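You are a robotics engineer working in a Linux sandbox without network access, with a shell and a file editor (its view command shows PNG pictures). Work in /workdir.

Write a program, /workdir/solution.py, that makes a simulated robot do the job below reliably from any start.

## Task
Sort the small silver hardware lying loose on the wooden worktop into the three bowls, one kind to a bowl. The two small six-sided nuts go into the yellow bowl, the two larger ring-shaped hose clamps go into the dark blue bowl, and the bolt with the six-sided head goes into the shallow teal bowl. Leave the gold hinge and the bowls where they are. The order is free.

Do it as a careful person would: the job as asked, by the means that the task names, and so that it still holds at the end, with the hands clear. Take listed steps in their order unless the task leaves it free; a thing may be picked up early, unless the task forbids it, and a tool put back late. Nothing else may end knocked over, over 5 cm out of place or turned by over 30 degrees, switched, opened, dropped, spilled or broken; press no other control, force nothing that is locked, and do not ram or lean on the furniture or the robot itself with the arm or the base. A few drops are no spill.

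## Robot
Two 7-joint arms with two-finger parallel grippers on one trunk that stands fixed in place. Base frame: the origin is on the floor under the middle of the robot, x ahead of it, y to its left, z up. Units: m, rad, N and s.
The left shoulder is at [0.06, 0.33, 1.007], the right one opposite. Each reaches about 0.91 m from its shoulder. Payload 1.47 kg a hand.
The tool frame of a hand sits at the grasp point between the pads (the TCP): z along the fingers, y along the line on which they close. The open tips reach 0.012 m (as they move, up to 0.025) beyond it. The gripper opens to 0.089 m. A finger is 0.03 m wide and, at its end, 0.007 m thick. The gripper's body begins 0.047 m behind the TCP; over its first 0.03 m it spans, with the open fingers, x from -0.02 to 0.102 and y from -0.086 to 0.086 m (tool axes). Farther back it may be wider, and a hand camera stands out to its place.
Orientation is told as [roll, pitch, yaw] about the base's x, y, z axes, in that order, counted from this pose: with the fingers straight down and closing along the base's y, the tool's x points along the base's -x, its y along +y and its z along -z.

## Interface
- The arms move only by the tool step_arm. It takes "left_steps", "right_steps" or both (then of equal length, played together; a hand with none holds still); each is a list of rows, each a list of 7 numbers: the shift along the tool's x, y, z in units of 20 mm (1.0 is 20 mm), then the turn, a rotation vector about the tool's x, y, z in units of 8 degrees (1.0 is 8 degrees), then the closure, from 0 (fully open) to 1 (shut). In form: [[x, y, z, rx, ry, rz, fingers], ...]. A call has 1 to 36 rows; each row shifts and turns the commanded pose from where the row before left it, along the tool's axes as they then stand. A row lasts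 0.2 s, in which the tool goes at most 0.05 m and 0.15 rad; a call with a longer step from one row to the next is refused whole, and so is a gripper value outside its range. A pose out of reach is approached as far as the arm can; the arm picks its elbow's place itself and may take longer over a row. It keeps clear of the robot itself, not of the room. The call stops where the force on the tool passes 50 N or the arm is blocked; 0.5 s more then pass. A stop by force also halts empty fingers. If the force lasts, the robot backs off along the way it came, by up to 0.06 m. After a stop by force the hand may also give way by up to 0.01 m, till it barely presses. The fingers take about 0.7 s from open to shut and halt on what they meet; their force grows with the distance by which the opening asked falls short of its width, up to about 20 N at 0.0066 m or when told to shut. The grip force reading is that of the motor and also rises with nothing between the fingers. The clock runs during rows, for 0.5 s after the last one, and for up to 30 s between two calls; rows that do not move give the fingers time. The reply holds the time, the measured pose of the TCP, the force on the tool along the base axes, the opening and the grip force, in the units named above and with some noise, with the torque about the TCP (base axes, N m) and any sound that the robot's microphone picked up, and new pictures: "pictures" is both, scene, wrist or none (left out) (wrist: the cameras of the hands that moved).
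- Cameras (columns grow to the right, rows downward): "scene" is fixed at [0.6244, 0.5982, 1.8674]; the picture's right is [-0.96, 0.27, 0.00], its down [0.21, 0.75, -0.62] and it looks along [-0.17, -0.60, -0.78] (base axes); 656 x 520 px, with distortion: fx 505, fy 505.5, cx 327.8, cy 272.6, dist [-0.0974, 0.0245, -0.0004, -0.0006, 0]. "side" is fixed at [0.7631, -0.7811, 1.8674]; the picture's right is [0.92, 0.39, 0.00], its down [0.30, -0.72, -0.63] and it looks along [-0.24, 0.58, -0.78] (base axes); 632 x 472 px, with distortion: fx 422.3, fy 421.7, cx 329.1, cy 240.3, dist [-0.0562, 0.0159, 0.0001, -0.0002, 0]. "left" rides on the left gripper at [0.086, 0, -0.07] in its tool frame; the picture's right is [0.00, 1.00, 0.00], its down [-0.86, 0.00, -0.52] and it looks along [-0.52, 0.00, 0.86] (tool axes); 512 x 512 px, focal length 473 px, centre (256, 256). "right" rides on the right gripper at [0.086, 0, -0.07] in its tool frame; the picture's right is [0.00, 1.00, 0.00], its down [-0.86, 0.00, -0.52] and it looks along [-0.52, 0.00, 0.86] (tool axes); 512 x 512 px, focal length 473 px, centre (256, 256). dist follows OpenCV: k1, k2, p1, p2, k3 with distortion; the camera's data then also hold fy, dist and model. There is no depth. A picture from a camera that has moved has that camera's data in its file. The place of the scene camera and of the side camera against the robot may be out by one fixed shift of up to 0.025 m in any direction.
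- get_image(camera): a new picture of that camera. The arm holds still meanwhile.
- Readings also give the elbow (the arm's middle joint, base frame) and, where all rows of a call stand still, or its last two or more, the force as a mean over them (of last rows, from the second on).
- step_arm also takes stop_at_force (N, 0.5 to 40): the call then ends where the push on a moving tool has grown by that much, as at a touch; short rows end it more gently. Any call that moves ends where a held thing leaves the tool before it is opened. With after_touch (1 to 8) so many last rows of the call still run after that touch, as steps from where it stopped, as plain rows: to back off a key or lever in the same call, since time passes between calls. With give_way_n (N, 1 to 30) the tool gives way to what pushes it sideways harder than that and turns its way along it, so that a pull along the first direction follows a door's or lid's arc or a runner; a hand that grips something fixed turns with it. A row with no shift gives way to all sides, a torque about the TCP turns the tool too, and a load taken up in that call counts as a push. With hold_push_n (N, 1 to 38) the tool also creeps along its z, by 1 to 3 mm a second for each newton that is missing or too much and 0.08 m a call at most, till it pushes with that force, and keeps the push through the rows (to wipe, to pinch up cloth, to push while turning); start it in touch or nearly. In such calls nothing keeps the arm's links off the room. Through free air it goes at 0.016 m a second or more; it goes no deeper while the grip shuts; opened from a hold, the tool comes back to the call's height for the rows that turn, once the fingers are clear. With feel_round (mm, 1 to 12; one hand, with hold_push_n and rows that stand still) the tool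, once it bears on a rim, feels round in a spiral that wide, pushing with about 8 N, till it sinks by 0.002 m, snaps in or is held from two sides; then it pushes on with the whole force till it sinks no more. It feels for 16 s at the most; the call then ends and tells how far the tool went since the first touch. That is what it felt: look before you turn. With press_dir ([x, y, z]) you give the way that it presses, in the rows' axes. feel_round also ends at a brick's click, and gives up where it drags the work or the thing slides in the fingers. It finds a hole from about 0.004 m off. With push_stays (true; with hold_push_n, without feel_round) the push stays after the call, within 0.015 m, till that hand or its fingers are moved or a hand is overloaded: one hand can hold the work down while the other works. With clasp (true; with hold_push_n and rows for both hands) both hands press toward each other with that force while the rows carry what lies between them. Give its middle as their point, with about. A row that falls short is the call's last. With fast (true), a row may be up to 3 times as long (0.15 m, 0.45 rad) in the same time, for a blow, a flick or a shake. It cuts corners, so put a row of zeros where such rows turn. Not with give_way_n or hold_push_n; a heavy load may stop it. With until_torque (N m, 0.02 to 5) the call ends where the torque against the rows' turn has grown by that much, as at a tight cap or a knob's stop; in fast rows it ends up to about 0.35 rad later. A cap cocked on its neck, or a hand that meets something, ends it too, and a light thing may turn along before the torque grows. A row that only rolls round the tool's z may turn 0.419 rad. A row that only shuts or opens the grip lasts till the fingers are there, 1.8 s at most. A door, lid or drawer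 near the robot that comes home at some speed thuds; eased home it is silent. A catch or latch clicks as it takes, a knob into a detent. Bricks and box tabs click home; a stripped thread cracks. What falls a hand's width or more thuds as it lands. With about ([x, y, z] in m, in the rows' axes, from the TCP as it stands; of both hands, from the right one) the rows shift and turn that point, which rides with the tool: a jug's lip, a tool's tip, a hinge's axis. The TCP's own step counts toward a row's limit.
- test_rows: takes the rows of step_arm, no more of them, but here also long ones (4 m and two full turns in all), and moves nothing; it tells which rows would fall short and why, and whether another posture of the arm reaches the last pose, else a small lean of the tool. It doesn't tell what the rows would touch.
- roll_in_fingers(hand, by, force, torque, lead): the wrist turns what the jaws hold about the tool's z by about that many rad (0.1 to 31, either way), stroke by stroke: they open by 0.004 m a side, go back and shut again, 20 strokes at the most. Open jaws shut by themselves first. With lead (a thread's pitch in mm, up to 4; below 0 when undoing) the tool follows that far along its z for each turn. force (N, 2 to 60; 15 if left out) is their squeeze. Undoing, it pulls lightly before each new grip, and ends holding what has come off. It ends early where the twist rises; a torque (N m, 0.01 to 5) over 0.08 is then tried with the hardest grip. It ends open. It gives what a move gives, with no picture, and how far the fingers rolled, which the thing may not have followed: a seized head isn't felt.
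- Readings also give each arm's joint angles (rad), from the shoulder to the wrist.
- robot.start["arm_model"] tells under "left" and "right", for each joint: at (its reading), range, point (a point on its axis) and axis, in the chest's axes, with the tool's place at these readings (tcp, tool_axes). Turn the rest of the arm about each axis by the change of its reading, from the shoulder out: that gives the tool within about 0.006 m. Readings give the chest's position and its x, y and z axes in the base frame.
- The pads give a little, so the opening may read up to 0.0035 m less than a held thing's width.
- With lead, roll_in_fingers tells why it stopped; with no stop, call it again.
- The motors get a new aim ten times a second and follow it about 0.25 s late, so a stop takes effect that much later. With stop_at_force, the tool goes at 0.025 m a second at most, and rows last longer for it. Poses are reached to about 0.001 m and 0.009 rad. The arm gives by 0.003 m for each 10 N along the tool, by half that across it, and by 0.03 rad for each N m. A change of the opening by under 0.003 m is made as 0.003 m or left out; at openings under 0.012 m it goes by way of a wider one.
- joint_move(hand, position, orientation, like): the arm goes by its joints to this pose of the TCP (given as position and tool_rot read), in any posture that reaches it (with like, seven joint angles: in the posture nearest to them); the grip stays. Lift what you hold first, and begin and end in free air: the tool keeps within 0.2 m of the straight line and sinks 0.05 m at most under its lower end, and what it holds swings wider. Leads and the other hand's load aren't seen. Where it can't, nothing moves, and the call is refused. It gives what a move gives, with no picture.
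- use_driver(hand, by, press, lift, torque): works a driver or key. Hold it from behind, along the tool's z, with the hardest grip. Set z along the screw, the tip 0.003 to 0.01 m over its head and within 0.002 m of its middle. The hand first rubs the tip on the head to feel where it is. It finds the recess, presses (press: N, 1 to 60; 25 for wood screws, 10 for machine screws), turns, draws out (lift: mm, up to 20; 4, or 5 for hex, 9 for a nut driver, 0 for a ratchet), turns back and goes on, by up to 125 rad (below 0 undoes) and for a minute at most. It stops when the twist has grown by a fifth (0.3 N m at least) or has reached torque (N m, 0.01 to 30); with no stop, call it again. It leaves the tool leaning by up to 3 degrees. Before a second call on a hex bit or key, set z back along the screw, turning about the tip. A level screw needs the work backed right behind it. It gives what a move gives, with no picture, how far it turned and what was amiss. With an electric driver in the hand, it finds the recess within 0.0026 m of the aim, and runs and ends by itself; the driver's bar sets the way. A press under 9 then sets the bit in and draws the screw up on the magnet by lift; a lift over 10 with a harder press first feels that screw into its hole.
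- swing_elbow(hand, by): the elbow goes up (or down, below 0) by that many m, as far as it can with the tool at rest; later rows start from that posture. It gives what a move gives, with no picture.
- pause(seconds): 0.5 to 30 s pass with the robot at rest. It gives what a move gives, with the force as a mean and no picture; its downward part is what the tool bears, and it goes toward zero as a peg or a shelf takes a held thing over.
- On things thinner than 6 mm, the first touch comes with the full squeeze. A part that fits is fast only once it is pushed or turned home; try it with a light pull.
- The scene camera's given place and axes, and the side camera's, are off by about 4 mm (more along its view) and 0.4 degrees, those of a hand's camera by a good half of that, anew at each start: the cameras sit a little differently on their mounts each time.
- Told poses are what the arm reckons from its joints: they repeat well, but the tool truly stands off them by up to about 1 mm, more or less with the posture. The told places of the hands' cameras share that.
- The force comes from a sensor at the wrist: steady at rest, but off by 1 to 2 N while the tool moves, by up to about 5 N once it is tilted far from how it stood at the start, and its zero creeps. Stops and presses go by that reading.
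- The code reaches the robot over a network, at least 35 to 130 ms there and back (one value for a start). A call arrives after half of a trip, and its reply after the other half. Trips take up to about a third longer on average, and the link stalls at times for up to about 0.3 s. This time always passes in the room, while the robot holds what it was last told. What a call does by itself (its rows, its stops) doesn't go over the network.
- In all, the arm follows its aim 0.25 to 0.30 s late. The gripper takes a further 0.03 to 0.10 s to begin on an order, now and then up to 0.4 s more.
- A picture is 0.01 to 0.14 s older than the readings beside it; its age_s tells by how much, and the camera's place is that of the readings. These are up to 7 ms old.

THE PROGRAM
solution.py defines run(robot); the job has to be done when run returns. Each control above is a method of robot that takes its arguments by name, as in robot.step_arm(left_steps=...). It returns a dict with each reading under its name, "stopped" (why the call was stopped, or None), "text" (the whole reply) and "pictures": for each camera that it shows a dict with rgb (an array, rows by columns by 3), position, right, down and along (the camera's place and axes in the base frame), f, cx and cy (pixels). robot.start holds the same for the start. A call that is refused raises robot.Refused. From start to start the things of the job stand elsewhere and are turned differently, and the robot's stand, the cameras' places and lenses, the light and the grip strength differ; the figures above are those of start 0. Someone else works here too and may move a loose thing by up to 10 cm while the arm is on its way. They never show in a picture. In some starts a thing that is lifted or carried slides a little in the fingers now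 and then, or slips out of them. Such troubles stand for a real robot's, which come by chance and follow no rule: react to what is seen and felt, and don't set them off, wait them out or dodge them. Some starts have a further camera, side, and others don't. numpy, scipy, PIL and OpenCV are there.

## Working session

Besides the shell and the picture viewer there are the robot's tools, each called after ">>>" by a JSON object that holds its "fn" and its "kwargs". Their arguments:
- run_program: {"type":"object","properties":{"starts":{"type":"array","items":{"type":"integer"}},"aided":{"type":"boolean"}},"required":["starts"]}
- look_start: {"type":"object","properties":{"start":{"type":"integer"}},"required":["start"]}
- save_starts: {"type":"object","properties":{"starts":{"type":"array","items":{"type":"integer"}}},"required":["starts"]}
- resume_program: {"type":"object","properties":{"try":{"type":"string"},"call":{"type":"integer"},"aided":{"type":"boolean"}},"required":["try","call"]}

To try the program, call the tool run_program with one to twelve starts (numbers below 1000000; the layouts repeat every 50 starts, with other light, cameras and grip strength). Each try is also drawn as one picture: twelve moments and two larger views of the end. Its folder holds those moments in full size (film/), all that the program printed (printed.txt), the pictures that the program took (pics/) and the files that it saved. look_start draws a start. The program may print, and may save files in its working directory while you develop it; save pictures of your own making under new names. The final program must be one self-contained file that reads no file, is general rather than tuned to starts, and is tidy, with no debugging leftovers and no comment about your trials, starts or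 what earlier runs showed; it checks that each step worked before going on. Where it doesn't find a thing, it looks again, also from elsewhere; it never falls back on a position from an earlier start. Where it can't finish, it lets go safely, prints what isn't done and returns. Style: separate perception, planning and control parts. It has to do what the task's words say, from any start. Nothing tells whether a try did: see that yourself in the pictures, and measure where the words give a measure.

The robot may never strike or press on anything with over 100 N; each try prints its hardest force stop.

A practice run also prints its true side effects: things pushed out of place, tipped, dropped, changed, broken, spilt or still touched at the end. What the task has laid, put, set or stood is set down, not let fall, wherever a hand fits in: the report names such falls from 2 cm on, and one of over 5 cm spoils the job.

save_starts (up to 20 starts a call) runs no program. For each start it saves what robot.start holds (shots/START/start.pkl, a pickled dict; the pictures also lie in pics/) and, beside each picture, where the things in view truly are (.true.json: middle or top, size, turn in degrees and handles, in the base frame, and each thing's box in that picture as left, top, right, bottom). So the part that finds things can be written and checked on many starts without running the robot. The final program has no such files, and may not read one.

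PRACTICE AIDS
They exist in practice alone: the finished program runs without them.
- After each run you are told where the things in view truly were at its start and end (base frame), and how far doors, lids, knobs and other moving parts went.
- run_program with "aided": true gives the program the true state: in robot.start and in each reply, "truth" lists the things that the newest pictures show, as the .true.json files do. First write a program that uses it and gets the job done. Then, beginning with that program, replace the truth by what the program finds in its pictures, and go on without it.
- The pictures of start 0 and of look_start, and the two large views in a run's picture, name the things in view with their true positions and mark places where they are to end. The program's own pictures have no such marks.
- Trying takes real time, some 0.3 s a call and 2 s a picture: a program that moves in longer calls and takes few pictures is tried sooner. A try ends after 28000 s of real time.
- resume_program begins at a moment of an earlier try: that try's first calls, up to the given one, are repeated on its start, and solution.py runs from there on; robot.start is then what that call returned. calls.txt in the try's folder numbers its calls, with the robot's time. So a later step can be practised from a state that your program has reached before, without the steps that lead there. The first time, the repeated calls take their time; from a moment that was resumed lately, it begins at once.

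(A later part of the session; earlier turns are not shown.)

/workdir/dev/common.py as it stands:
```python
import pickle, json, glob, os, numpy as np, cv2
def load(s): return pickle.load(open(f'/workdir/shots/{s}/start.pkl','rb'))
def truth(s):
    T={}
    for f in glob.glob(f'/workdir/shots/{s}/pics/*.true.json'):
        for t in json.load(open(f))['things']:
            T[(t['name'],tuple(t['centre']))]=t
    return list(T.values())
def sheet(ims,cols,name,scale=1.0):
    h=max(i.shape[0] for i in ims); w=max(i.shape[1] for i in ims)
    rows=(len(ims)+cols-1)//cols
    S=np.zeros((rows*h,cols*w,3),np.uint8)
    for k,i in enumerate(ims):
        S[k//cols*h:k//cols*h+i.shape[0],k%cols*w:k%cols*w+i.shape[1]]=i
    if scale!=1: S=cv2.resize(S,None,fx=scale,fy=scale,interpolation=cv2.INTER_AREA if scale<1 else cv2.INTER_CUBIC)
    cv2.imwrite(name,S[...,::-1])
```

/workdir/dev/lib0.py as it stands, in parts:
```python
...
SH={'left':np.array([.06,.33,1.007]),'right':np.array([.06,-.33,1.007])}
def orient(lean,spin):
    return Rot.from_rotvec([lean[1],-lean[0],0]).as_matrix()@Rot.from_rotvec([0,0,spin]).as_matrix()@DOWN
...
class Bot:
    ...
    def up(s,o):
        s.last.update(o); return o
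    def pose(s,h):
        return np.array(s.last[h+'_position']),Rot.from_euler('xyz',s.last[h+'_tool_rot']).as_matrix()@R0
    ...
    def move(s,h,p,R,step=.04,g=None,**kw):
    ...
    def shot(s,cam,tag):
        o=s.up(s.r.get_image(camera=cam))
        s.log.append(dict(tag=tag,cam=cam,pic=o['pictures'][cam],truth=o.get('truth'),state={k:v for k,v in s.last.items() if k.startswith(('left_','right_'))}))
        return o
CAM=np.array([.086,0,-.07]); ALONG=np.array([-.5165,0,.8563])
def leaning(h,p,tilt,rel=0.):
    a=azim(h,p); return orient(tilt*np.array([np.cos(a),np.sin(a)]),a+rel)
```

View /workdir/dev/a.png

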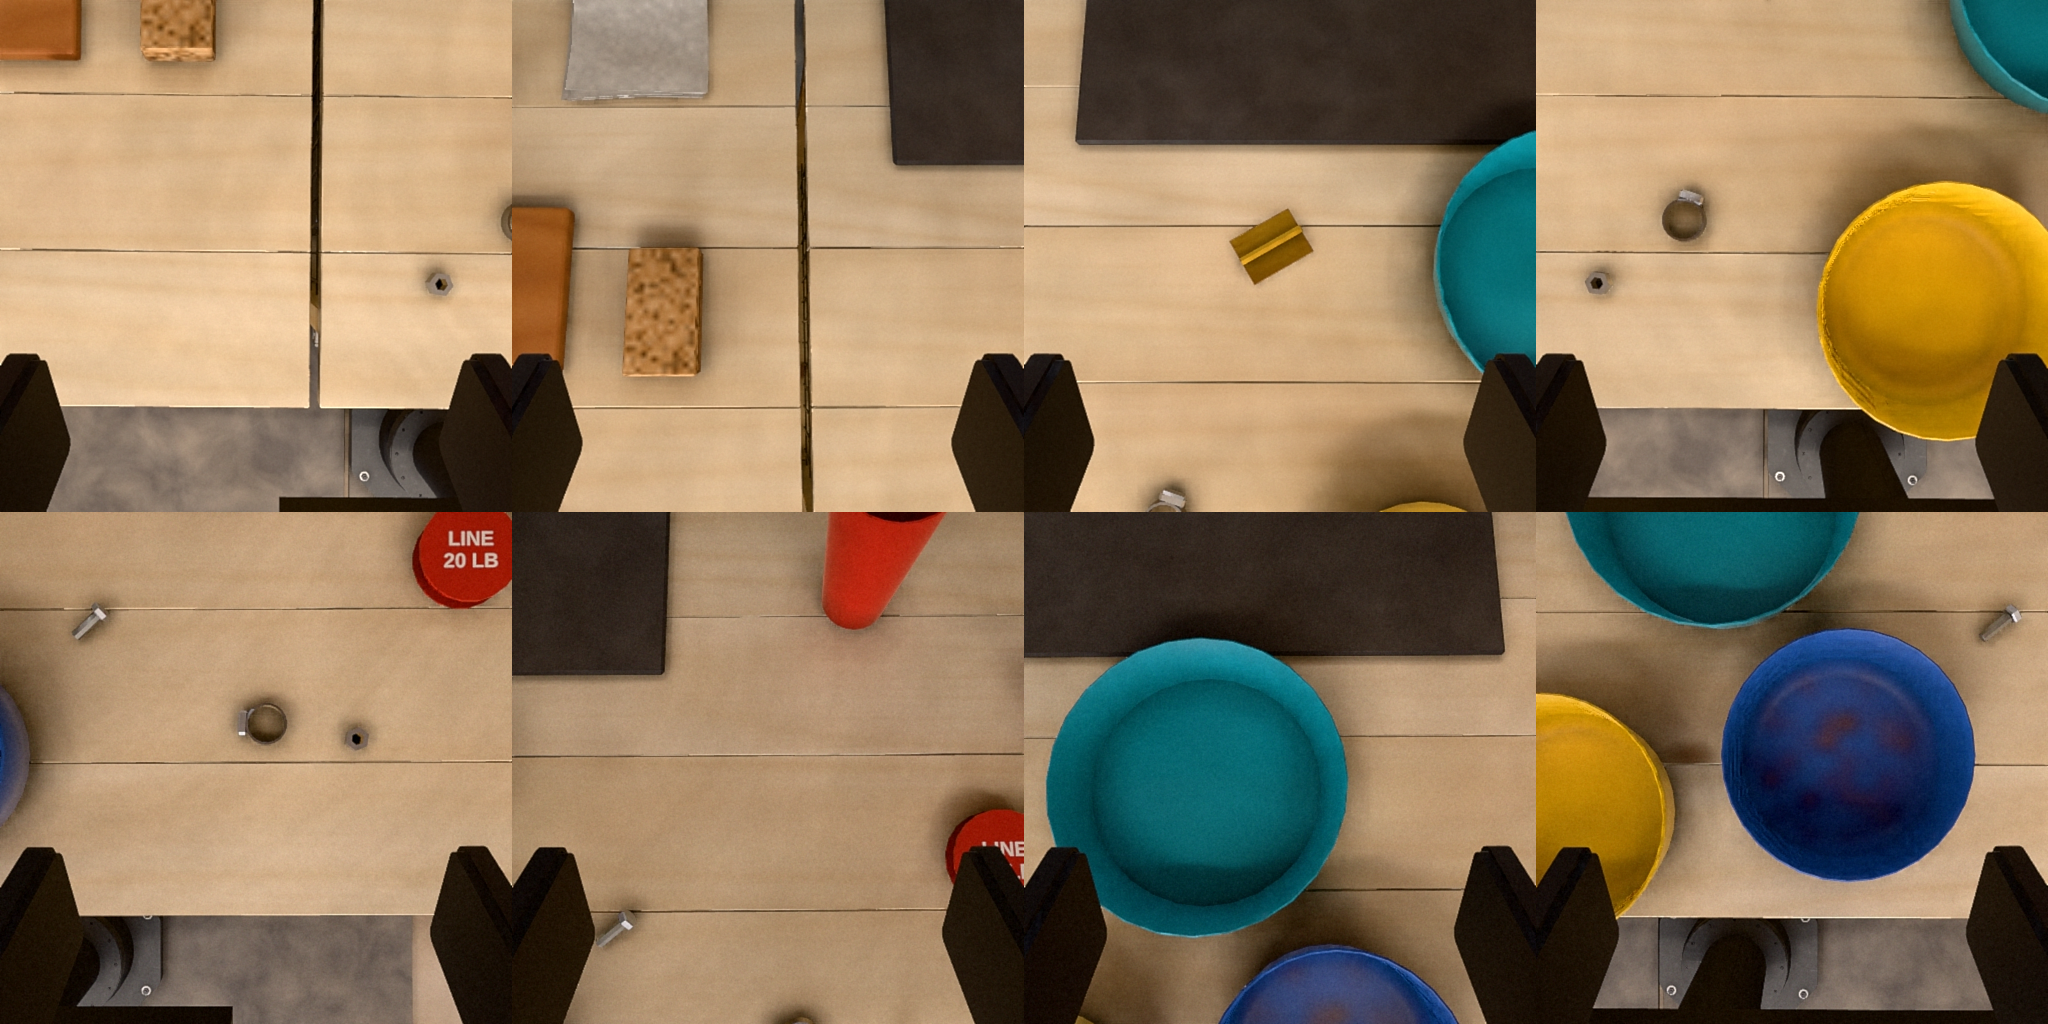

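View /workdir/dev/b.png

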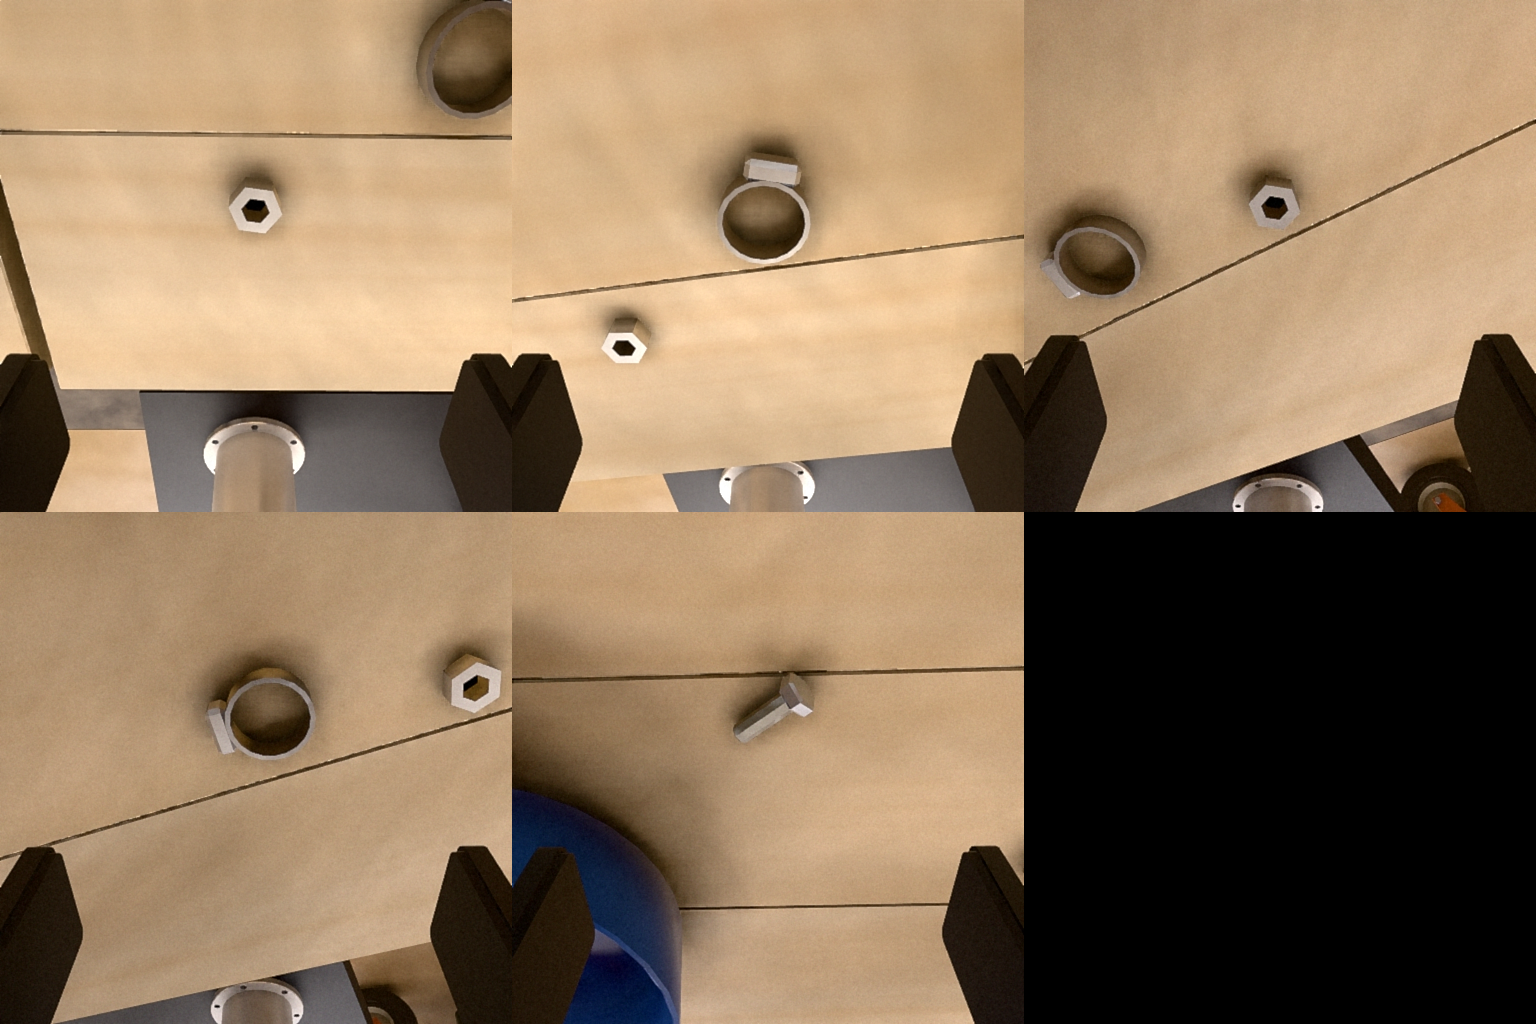

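```bash
cd /workdir/dev; cat > ex2.py <<'E'
def run(robot):
    b=Bot(robot)
    for h,sg in (('left',1),('right',-1)):
        p=np.array([.42,sg*.35,1.27]); b.move(h,p,leaning(h,p,.3))
    R=orient([0,1.03],-np.pi/2); c=np.array([.45,-.12,1.27])
    b.move('right',c-R@CAM,R)
    for sp,g in ((0,0),(np.pi/2,0),(np.pi/2,.45),(np.pi/2,.8),(-np.pi/2,.45)):
        b.move('left',[.45,.22,1.22],orient([0,0],sp),g=g); b.move('left',[.45,.22,1.22],orient([0,0],sp),g=g); b.shot('right','grip')
    p=np.array([.42,.55,1.27]); b.move('left',p,leaning('left',p,.3),g=0)
    # bowls from the side
    R=orient([0,.75],-np.pi/2)
    b.move('right',[.53,-.45,1.15],R); b.move('right',[.53,-.45,1.04],R); b.shot('right','bowl')
    b.move('right',[.53,-.45,1.15],R)
    R=orient([.45,.7],-1.9)
    b.move('right',[.70,-.36,1.15],R); b.move('right',[.70,-.36,1.05],R); b.shot('right','bowl')
    b.move('right',[.6,-.36,1.15],R)
    # floor of the blue bowl by touch
    R=orient([0,0],0)
    for dx in (0,-.03,-.045,-.055):
        b.move('right',[.53+dx,-.202,1.08],R,g=.95); b.move('right',[.53+dx,-.202,.99],R)
        o=b.move('right',[.53+dx,-.202,.96],R,step=.0015,stop_at_force=3); print('TOUCH',dx,o['right_position'],o['text'] if dx==0 else '')
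        b.move('right',[.53+dx,-.202,1.08],R)
    for st in (.0015,.003):
        b.move('right',[.6,-.42,1.08],R); b.move('right',[.6,-.42,.985],R)
        o=b.move('right',[.6,-.42,.955],R,step=st,stop_at_force=3); print('TABLE',o['right_position'],o['text'])
        o=b.up(robot.pause(seconds=.5)); print(o['right_position'],o['right_force'])
        b.move('right',[.6,-.42,1.08],R)
    for tilt in (.3,.5,.7,.85):
        R=orient([tilt,0],0)
        b.move('right',[.65,-.33,1.06],R)
        rows=b.rows('right',np.array([.95,-.33,1.06]),R,step=.01)
        print(tilt,robot.test_rows(right_steps=rows)['text'])
    R=orient([.85,0],0)
    for x in (.8,.83,.85,.86,.87,.88,.8,.7):
        b.move('right',[x,-.33,1.04],R)
        if x==.86: b.shot('side','far'); b.shot('scene','far')
    b.move('right',[.5,-.4,1.2],orient([.3,0],0))
    pickle.dump(dict(log=b.log),open('log.pkl','wb'))
E
cat lib0.py ex2.py > ../solution.py
```

```text
(no output)
```

>>> {"fn": "run_program", "kwargs": {"starts": [0], "aided": true}}

```text
start 0: the program ran to its end; ended at 116 s after 72 calls; force stops 0; side effects: none; picture: runs/003_start0/film.png
truly, at the start (base frame, m): hex nut middle [0.495, 0.334, 0.945], turned -128.0 degrees; dog bowl middle [0.479, 0.041, 0.975], turned 158.0 degrees; hex nut middle [0.544, -0.592, 0.945], turned 82.0 degrees; hose clamp middle [0.556, 0.256, 0.946], turned -18.0 degrees; dog bowl middle [0.53, -0.202, 0.975], turned -90.0 degrees; hose clamp middle [0.558, -0.505, 0.946], turned 87.0 degrees; hex bolt middle [0.652, -0.347, 0.949], turned 129.0 degrees; water pan middle [0.76, -0.092, 0.968], turned -90.0 degrees
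truly, at the end (base frame, m): hex nut middle [0.495, 0.334, 0.945], turned -128.0 degrees; dog bowl middle [0.479, 0.041, 0.975], turned 158.0 degrees; hex nut middle [0.544, -0.592, 0.945], turned 82.0 degrees; hose clamp middle [0.556, 0.256, 0.946], turned -18.0 degrees; dog bowl middle [0.53, -0.202, 0.975], turned -90.0 degrees; hose clamp middle [0.558, -0.505, 0.946], turned 87.0 degrees; hex bolt middle [0.652, -0.347, 0.949], turned 129.0 degrees; water pan middle [0.76, -0.092, 0.968], turned -90.0 degrees; line spool middle [0.71, -0.69, 0.951], turned -90.0 degrees
4  0.0007 -0.0004] 0.009 q [0.225, 0.024, -0.229, 1.936, 0.017, 0.684, -0.007] el [0.1201, -0.328, 1.299] F [0.0, -0.1, -0.1] w 0.0048 None
0.5 right hand would fall short: row 21, 22, 23, 24, 25, 26, 27, 28, 29, 30 (row 21: the arm is stretched; short by 0.009 m and 0.0 rad; no clear posture reaches the last pose from here)
right t 103.1 n 2 err [-0.0001 -0.0001  0.0008] 0.011 q [0.223, -0.056, -0.222, 2.145, -0.058, 0.347, 0.044] el [0.0959, -0.334, 1.3022] F [-0.2, 0.3, 0.2] w 0.0048 None
0.7 right hand would fall short: row 26, 27, 28, 29, 30, 31 (row 26: the arm is stretched; short by 0.006 m and 0.0 rad; no clear posture reaches the last pose from here)
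right t 104.2 n 2 err [-0.0003 -0.0006 -0.0002] 0.006 q [0.215, -0.075, -0.222, 2.265, -0.07, 0.101, 0.059] el [0.091, -0.335, 1.3032] F [0.0, -0.1, 0.2] w 0.0048 None
0.85 right hand would fall short: row 29, 30, 31 (row 29: the arm is stretched; short by 0.006 m and 0.0 rad; no clear posture reaches the last pose from here)
right t 105.7 n 4 err [0.0002 0.0011 0.0004] 0.0 q [0.141, 0.435, -0.15, 1.665, 0.195, 0.199, -0.141] el [0.23, -0.3142, 1.251] F [-0.1, 0.0, 0.8] w 0.0048 None
right t 106.6 n 1 err [-0.0001 -0.0001 -0.0005] 0.002 q [0.122, 0.538, -0.143, 1.51, 0.195, 0.25, -0.134] el [0.2541, -0.3141, 1.2319] F [0.1, -0.1, 0.2] w 0.0048 None
right t 107.4 n 1 err [-0.0002 -0.0002  0.0008] 0.003 q [0.113, 0.613, -0.141, 1.388, 0.194, 0.295, -0.126] el [0.2699, -0.314, 1.2169] F [0.1, -0.1, 0.4] w 0.0048 None
right t 108.4 n 1 err [ 0.0001  0.0003 -0.0007] 0.006 q [0.106, 0.656, -0.141, 1.318, 0.192, 0.332, -0.119] el [0.279, -0.3141, 1.207] F [-0.1, 0.0, 0.1] w 0.0048 None
right t 109.3 n 1 err [-0.0001  0.0004 -0.0005] 0.009 q [0.093, 0.695, -0.129, 1.255, 0.195, 0.346, -0.131] el [0.2869, -0.3161, 1.199] F [-0.3, 0.1, 0.3] w 0.0048 None
right t 110.9 n 1 err [0.0005 0.0002 0.0005] 0.003 q [0.096, 0.744, -0.141, 1.173, 0.188, 0.38, -0.11] el [0.2961, -0.3149, 1.187] F [-0.1, 0.1, 0.2] w 0.0048 None
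right t 112.3 n 3 err [-0.0009  0.0003  0.0011] 0.004 q [0.133, 0.429, -0.143, 1.667, 0.187, 0.206, -0.133] el [0.2289, -0.315, 1.252] F [0.1, 0.3, 0.0] w 0.0048 None
right t 113.5 n 3 err [ 0.0003  0.0007 -0.0009] 0.006 q [0.22, 0.119, -0.215, 2.108, 0.087, 0.068, -0.066] el [0.146, -0.322, 1.2919] F [0.1, 0.2, 0.0] w 0.0048 None
right t 115.5 n 7 err [ 0.0002 -0.0005  0.0005] 0.006 q [0.222, -0.307, -0.319, 1.759, -0.063, 1.372, -0.096] el [0.023, -0.355, 1.3009] F [-0.3, -0.1, -0.2] w 0.0048 None
```

```bash
cd /workdir; grep -v "^right t\|^left t" runs/003_start0/printed.txt | cut -c1-260 | grep -v "^left_\|^chest"; head -14 runs/003_start0/printed.txt | cut -c1-220; cd dev; cat >> common.py <<'E'
def proj(pic,P):
    d=np.asarray(P,float)-pic['position']; z=d@pic['along']
    return np.stack([pic['cx']+pic['f']*(d@pic['right'])/z,pic['cy']+pic['f']*(d@pic['down'])/z],-1)
def rectify(pic,o,a,b,ra,rb,res):
    A,B=np.meshgrid(np.arange(*ra,res),np.arange(*rb,res))
    uv=proj(pic,np.array(o)+A[...,None]*np.array(a)+B[...,None]*np.array(b)).astype(np.float32)
    return cv2.remap(pic['rgb'],uv[...,0],uv[...,1],cv2.INTER_CUBIC)
E
python3 -c "
from common import *
from lib0 import *
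L=pickle.load(open('../runs/003_start0/log.pkl','rb'))['log']
ims=[]
for e in L:
    if e['tag']=='grip':
        p=np.array(e['state']['left_position']); print(p,e['state']['left_width'])
        im=rectify(e['pic'],p,[1,0,0],[0,0,1],(-.12,.12),(-.04,.24),.0004)
        im=(255*(im/255.)**.6).astype(np.uint8)
        for k in range(0,im.shape[1],50): im[::3,k]=(0,255,0) if k!=300 else (255,0,0)
        for k in range(0,im.shape[0],50): im[k,::3]=(0,255,0) if k!=100 else (255,0,0)
        ims.append(im[::-1])
sheet(ims,3,'a.png')
sheet([e['pic']['rgb'] for e in L if e['tag'] in('bowl','far')],2,'b.png')
"
```

```text
TOUCH 0 [0.53, -0.202, 0.9687] time_s: 56.8
right_position: [0.53, -0.202, 0.9687]
right_tool_rot: [0.002, 0.007, -3.138]
right_force: [-0.2, -0.2, 0.8]
right_wrist_torque: [-0.01, 0.01, 0.0]
right_width: 0.0048
right_grip_force: 0.1
right_joint angles: [0.473, 0.054, -0.211, 1.976, 0.01, 1.107, 0.255]
right_elbow: [0.1248, -0.3091, 1.297]
right joints allow a turn about the tool's z of: [2.793, -3.316]
stopped in row 18 (right hand): the force on the tool changed by as much as was asked; the commanded pose now lies on the row's line, as far along as the tool got
TOUCH -0.03 [0.5, -0.2021, 0.969] 
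TOUCH -0.045 [0.4852, -0.2014, 0.9687] 
TOUCH -0.055 [0.4749, -0.2012, 0.9685] 
TABLE [0.6, -0.4197, 0.9648] time_s: 89.7
right_position: [0.6, -0.4197, 0.9648]
right_tool_rot: [0.0, -0.002, 3.138]
right_force: [-0.3, 0.0, 1.0]
right_wrist_torque: [0.0, 0.0, 0.0]
right_width: 0.0048
right_grip_force: 0.1
right_joint angles: [0.122, 0.276, -0.326, 1.714, 0.094, 1.169, -0.227]
right_elbow: [0.189, -0.3311, 1.275]
right joints allow a turn about the tool's z of: [3.84, -2.967]
stopped in row 18 (right hand): the force on the tool changed by as much as was asked; the commanded pose now lies on the row's line, as far along as the tool got
[0.6001, -0.4197, 0.9648] [0.0, -0.1, 0.5]
TABLE [0.5998, -0.4201, 0.965] time_s: 96.7
right_position: [0.5998, -0.4201, 0.965]
right_tool_rot: [0.0, -0.004, 3.138]
right_force: [0.3, -0.1, 0.6]
right_wrist_torque: [0.0, -0.02, 0.0]
right_width: 0.0048
right_grip_force: 0.0
right_joint angles: [0.106, 0.276, -0.309, 1.712, 0.089, 1.173, -0.223]
right_elbow: [0.1889, -0.332, 1.2749]
right joints allow a turn about the tool's z of: [3.84, -2.967]
stopped in row 9 (right hand): the force on the tool changed by as much as was asked; the commanded pose now lies on the row's line, as far along as the tool got
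[0.5997, -0.4201, 0.965] [-0.1, 0.1, 0.3]
0.3 right hand would fall short: row 16, 17, 18, 19, 20, 21, 22, 23, 24, 25, 26, 27, 28, 29, 30, 31 (row 16: the arm is stretched; short by 0.006 m and 0.0 rad; no clear posture reaches the last pose from here)
0.5 right hand would fall short: row 21, 22, 23, 24, 25, 26, 27, 28, 29, 30 (row 21: the arm is stretched; short by 0.009 m and 0.0 rad; no clear posture reaches the last pose from here)
0.7 right hand would fall short: row 26, 27, 28, 29, 30, 31 (row 26: the arm is stretched; short by 0.006 m and 0.0 rad; no clear posture reaches the last pose from here)
0.85 right hand would fall short: row 29, 30, 31 (row 29: the arm is stretched; short by 0.006 m and 0.0 rad; no clear posture reaches the last pose from here)
left t 5.7 n 25 err [-0.0001  0.0008  0.    ] 0.004 q [-0.031, -0.449, -0.017, 1.672, -0.007, 1.621, 0.005] el [-0.0201, 0.328, 1.2941] F [0.2, -0.5, -0.2] w 0.0888 None
right t 11.3 n 25 err [ 0.0002  0.0001 -0.0002] 0.005 q [0.367, -0.473, -0.25, 1.67, -0.164, 1.634, 0.15] el [-0.018, -0.374, 1.2913] F [0.1, 0.2, -0.3] w 0.0888 None
right t 15.7 n 19 err [-0.0011 -0.0001 -0.0008] 0.01 q [0.37, -0.185, -0.068, 1.644, 0.967, 1.381, 1.829] el [0.059, -0.334, 1.305] F [-0.1, -0.2, 0.7] w 0.0888 None
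left t 17.1 n 4 err [ 0.0006 -0.0003  0.0006] 0.005 q [0.058, -0.113, 0.195, 1.421, 0.019, 1.834, 0.258] el [0.077, 0.3189, 1.3044] F [-0.1, -0.3, 0.0] w 0.0888 None
left t 17.9 n 1 err [ 0.0008  0.0004 -0.0008] 0.003 q [0.058, -0.115, 0.194, 1.426, 0.021, 1.831, 0.257] el [0.077, 0.3189, 1.3044] F [-0.1, -0.2, -0.1] w 0.0888 None
left t 21.0 n 12 err [-0.0009 -0.0001  0.    ] 0.01 q [-0.033, -0.131, 0.269, 1.44, 0.038, 1.822, 1.82] el [0.0719, 0.3161, 1.304] F [0.0, 0.0, -0.2] w 0.0888 None
left t 21.8 n 1 err [-0.0001 -0.0005  0.0003] 0.008 q [-0.031, -0.119, 0.271, 1.422, 0.035, 1.834, 1.81] el [0.0758, 0.3159, 1.3041] F [-0.1, -0.1, 0.1] w 0.0888 None
left t 23.2 n 1 err [0.0003 0.0002 0.0004] 0.007 q [-0.03, -0.119, 0.272, 1.422, 0.026, 1.834, 1.819] el [0.0758, 0.3159, 1.3041] F [0.2, 0.0, -0.2] w 0.0487 None
left t 24.0 n 1 err [ 0.0005  0.0006 -0.0006] 0.003 q [-0.033, -0.12, 0.269, 1.428, 0.035, 1.831, 1.815] el [0.076, 0.3171, 1.3039] F [0.2, -0.1, -0.2] w 0.0487 None
left t 24.9 n 1 err [-0.0008 -0.0006  0.0001] 0.009 q [-0.031, -0.131, 0.269, 1.438, 0.038, 1.822, 1.815] el [0.072, 0.316, 1.304] F [0.3, -0.1, -0.2] w 0.018 None
left t 25.7 n 1 err [0.0009 0.0002 0.    ] 0.003 q [-0.031, -0.117, 0.269, 1.424, 0.035, 1.833, 1.817] el [0.0761, 0.3171, 1.3039] F [0.4, 0.0, -0.2] w 0.018 None
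left t 31.0 n 23 err [0.0005 0.0002 0.0001] 0.011 q [0.148, -0.113, 0.117, 1.424, 0.003, 1.833, -1.311] el [0.077, 0.3211, 1.3039] F [0.2, 0.1, 0.0] w 0.0487 None
left t 31.8 n 1 err [0.     0.     0.0003] 0.0 q [0.147, -0.115, 0.113, 1.426, 0.014, 1.833, -1.307] el [0.077, 0.3211, 1.3039] F [0.2, -0.1, 0.1] w 0.0487 None
left t 36.1 n 18 err [-0.001   0.0005 -0.0018] 0.007 q [-0.33, -0.267, -0.166, 1.52, -0.058, 1.59, 0.047] el [0.0309, 0.329, 1.3031] F [0.1, -0.3, -0.3] w 0.0888 None
[0.4508 0.2204 1.2192] 0.0888
[0.4499 0.2195 1.2203] 0.0888
[0.4505 0.2206 1.2194] 0.0487
[0.4509 0.2202 1.22  ] 0.018
[0.45   0.22   1.2203] 0.0487
```

View /workdir/dev/a.png

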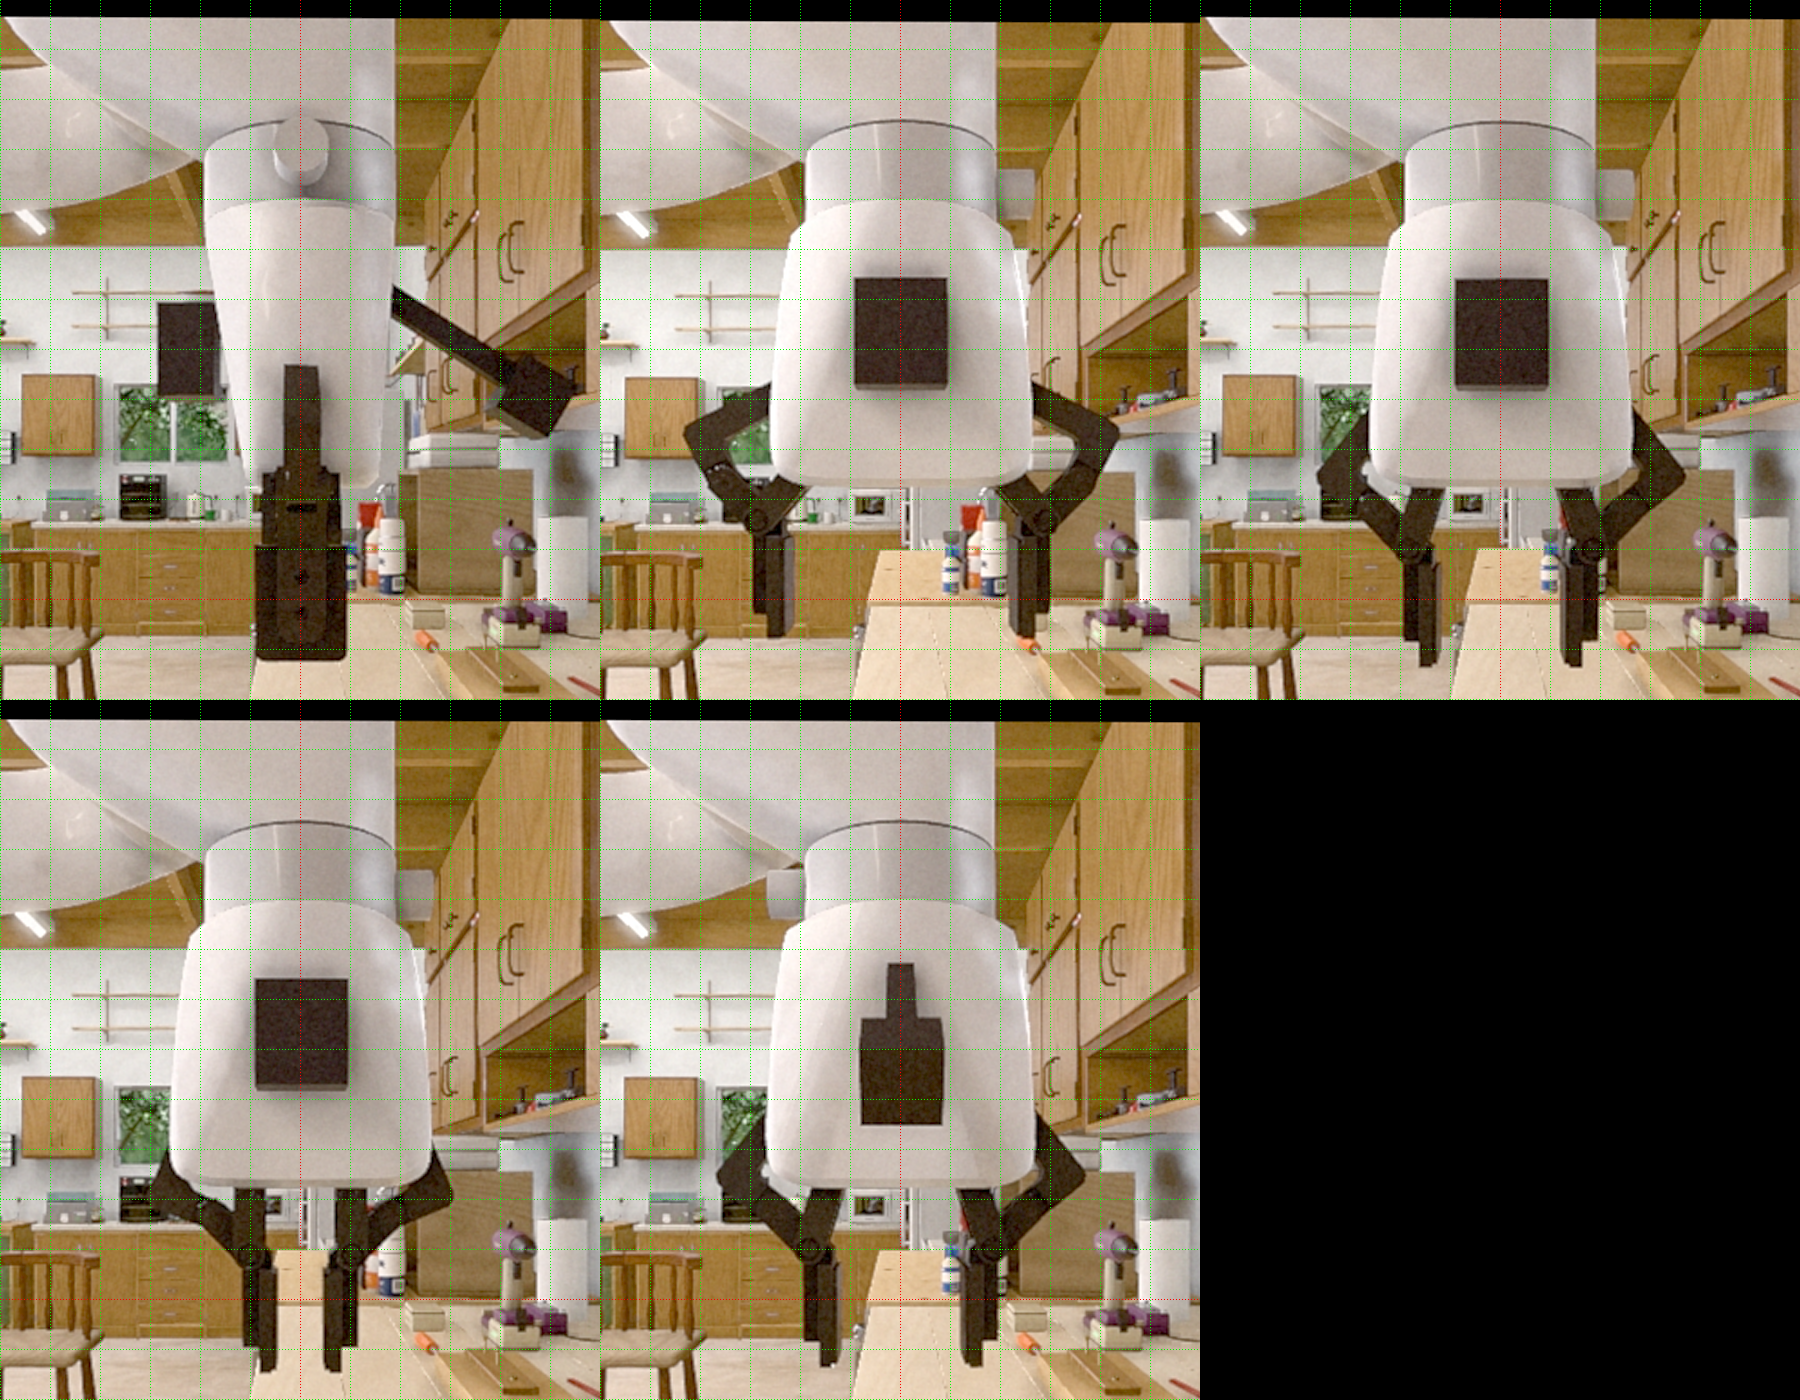

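View /workdir/dev/b.png

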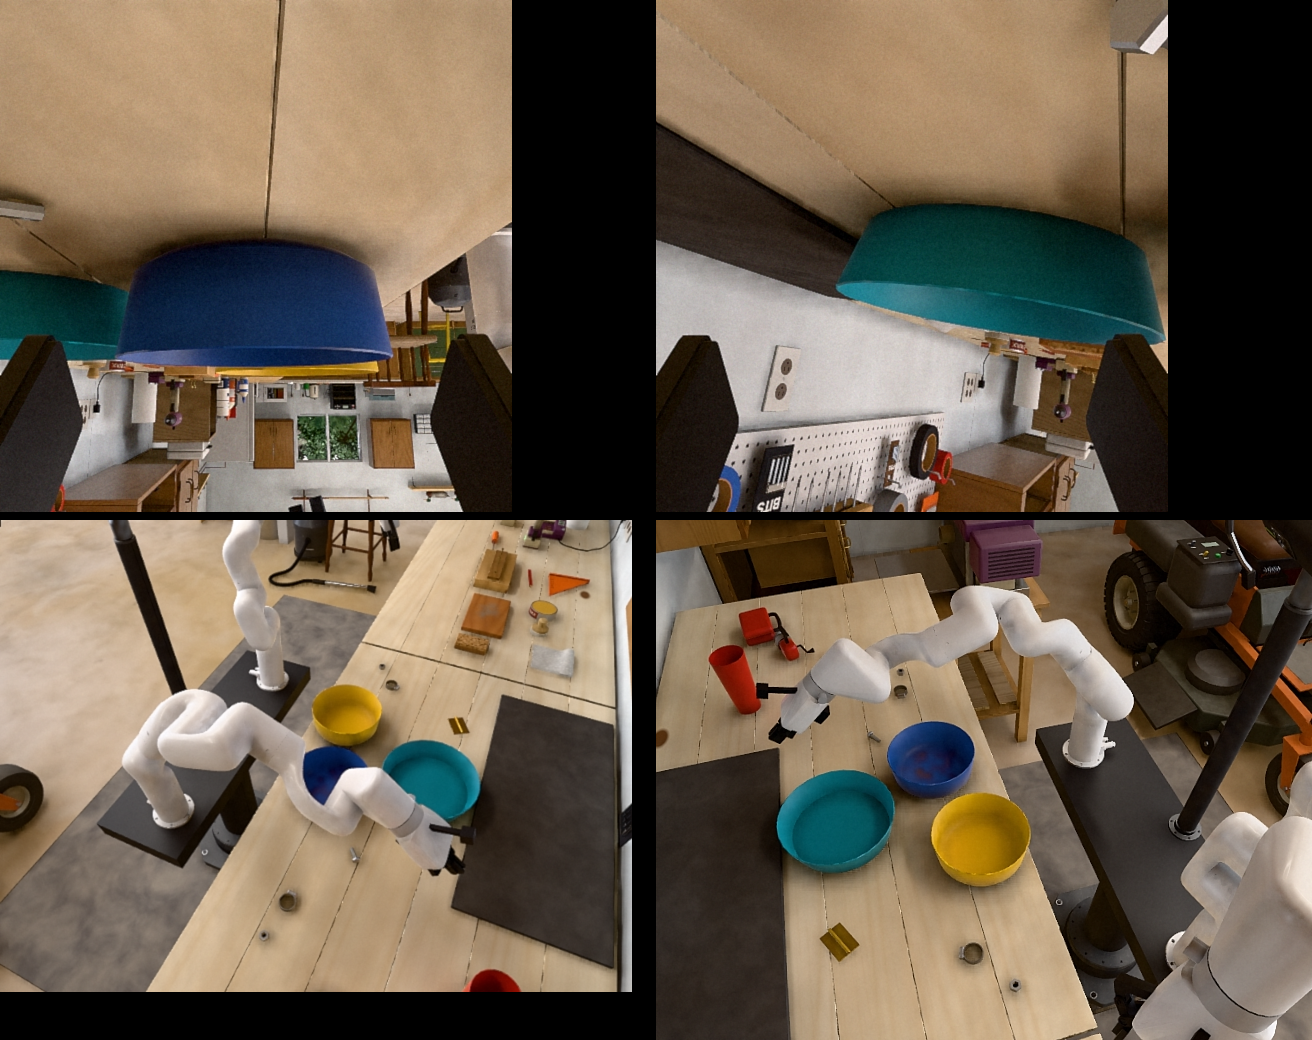

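```bash
cd /workdir/dev; cat > ex3.py <<'E'
def both(b,T):
    rows={h:b.rows(h,np.array(p,float),R) for h,(p,R) in T.items()}
    n=max(len(r) for r in rows.values())
    for h in rows: rows[h]+= [[0,0,0,0,0,0,b.grip[h]]]*(n-len(rows[h]))
    for i in range(0,n,36):
        o=b.up(b.r.step_arm(**{h+'_steps':r[i:i+36] for h,r in rows.items()}))
    print('both',o['stopped'],[np.round(b.pose(h)[0]-T[h][0],3) for h in T])
def run(robot):
    b=Bot(robot)
    things={}
    both(b,{h:(p,leaning(h,p,.3)) for h,p in (('left',[.42,.45,1.27]),('right',[.42,-.45,1.27]))})
    for x,z,tilt,k in ((.52,1.38,.54,0),(.52,1.38,.54,1),(.52,1.38,.54,2),(.7,1.36,.75,2),(.7,1.36,.75,1),(.7,1.36,.75,0)):
        R=orient([tilt,0],0)
        both(b,{'left':(np.array([x,(.56,.34,.1)[k],z])-R@CAM,R),'right':(np.array([x,(-.1,-.34,-.56)[k],z])-R@CAM,R)})
        for h in ('left','right'):
            o=b.shot(h,'survey')
            for t in o['truth']: things[(t['name'],tuple(t['centre']))]=t
    both(b,{h:(p,leaning(h,p,.3)) for h,p in (('left',[.42,.5,1.27]),('right',[.42,-.5,1.27]))})
    rng=np.random.default_rng(int(robot.start['left_position'][0]*1e4))
    for h,sg in (('left',1),('right',-1)):
        for t in list(things.values()):
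            c=np.array(t['centre'])
            if t['name'][0]=='h' and (c[1]>0)==(sg>0):
                d=np.linalg.norm((c-SH[h])[:2]); tilt=float(np.clip((d-.55)*3.3,.5,.95))
                R=leaning(h,c,tilt)
                p=c-R@ALONG*.23-R@CAM
                b.move(h,[p[0]-.03,p[1],1.16],R); b.move(h,p,R); b.shot(h,'near')
                tilt=float(np.clip((d-.62)*3.6,0,.9))
                R=leaning(h,c,tilt,rng.uniform(-1.5,1.5) if tilt<.05 else 0)
                p=c-R[:,2]*.1; p[2]=max(p[2],1.05)
                b.move(h,p,R,g=.45); b.shot(h,'close')
                b.move(h,[p[0]-.07,p[1],1.16],R,g=0)
        p=np.array([.42,sg*.5,1.27]); b.move(h,p,leaning(h,p,.3))
    pickle.dump(dict(log=b.log,things=list(things.values())),open('log.pkl','wb'))
E
cat lib0.py ex3.py > ../solution.py
```

```text
(no output)
```

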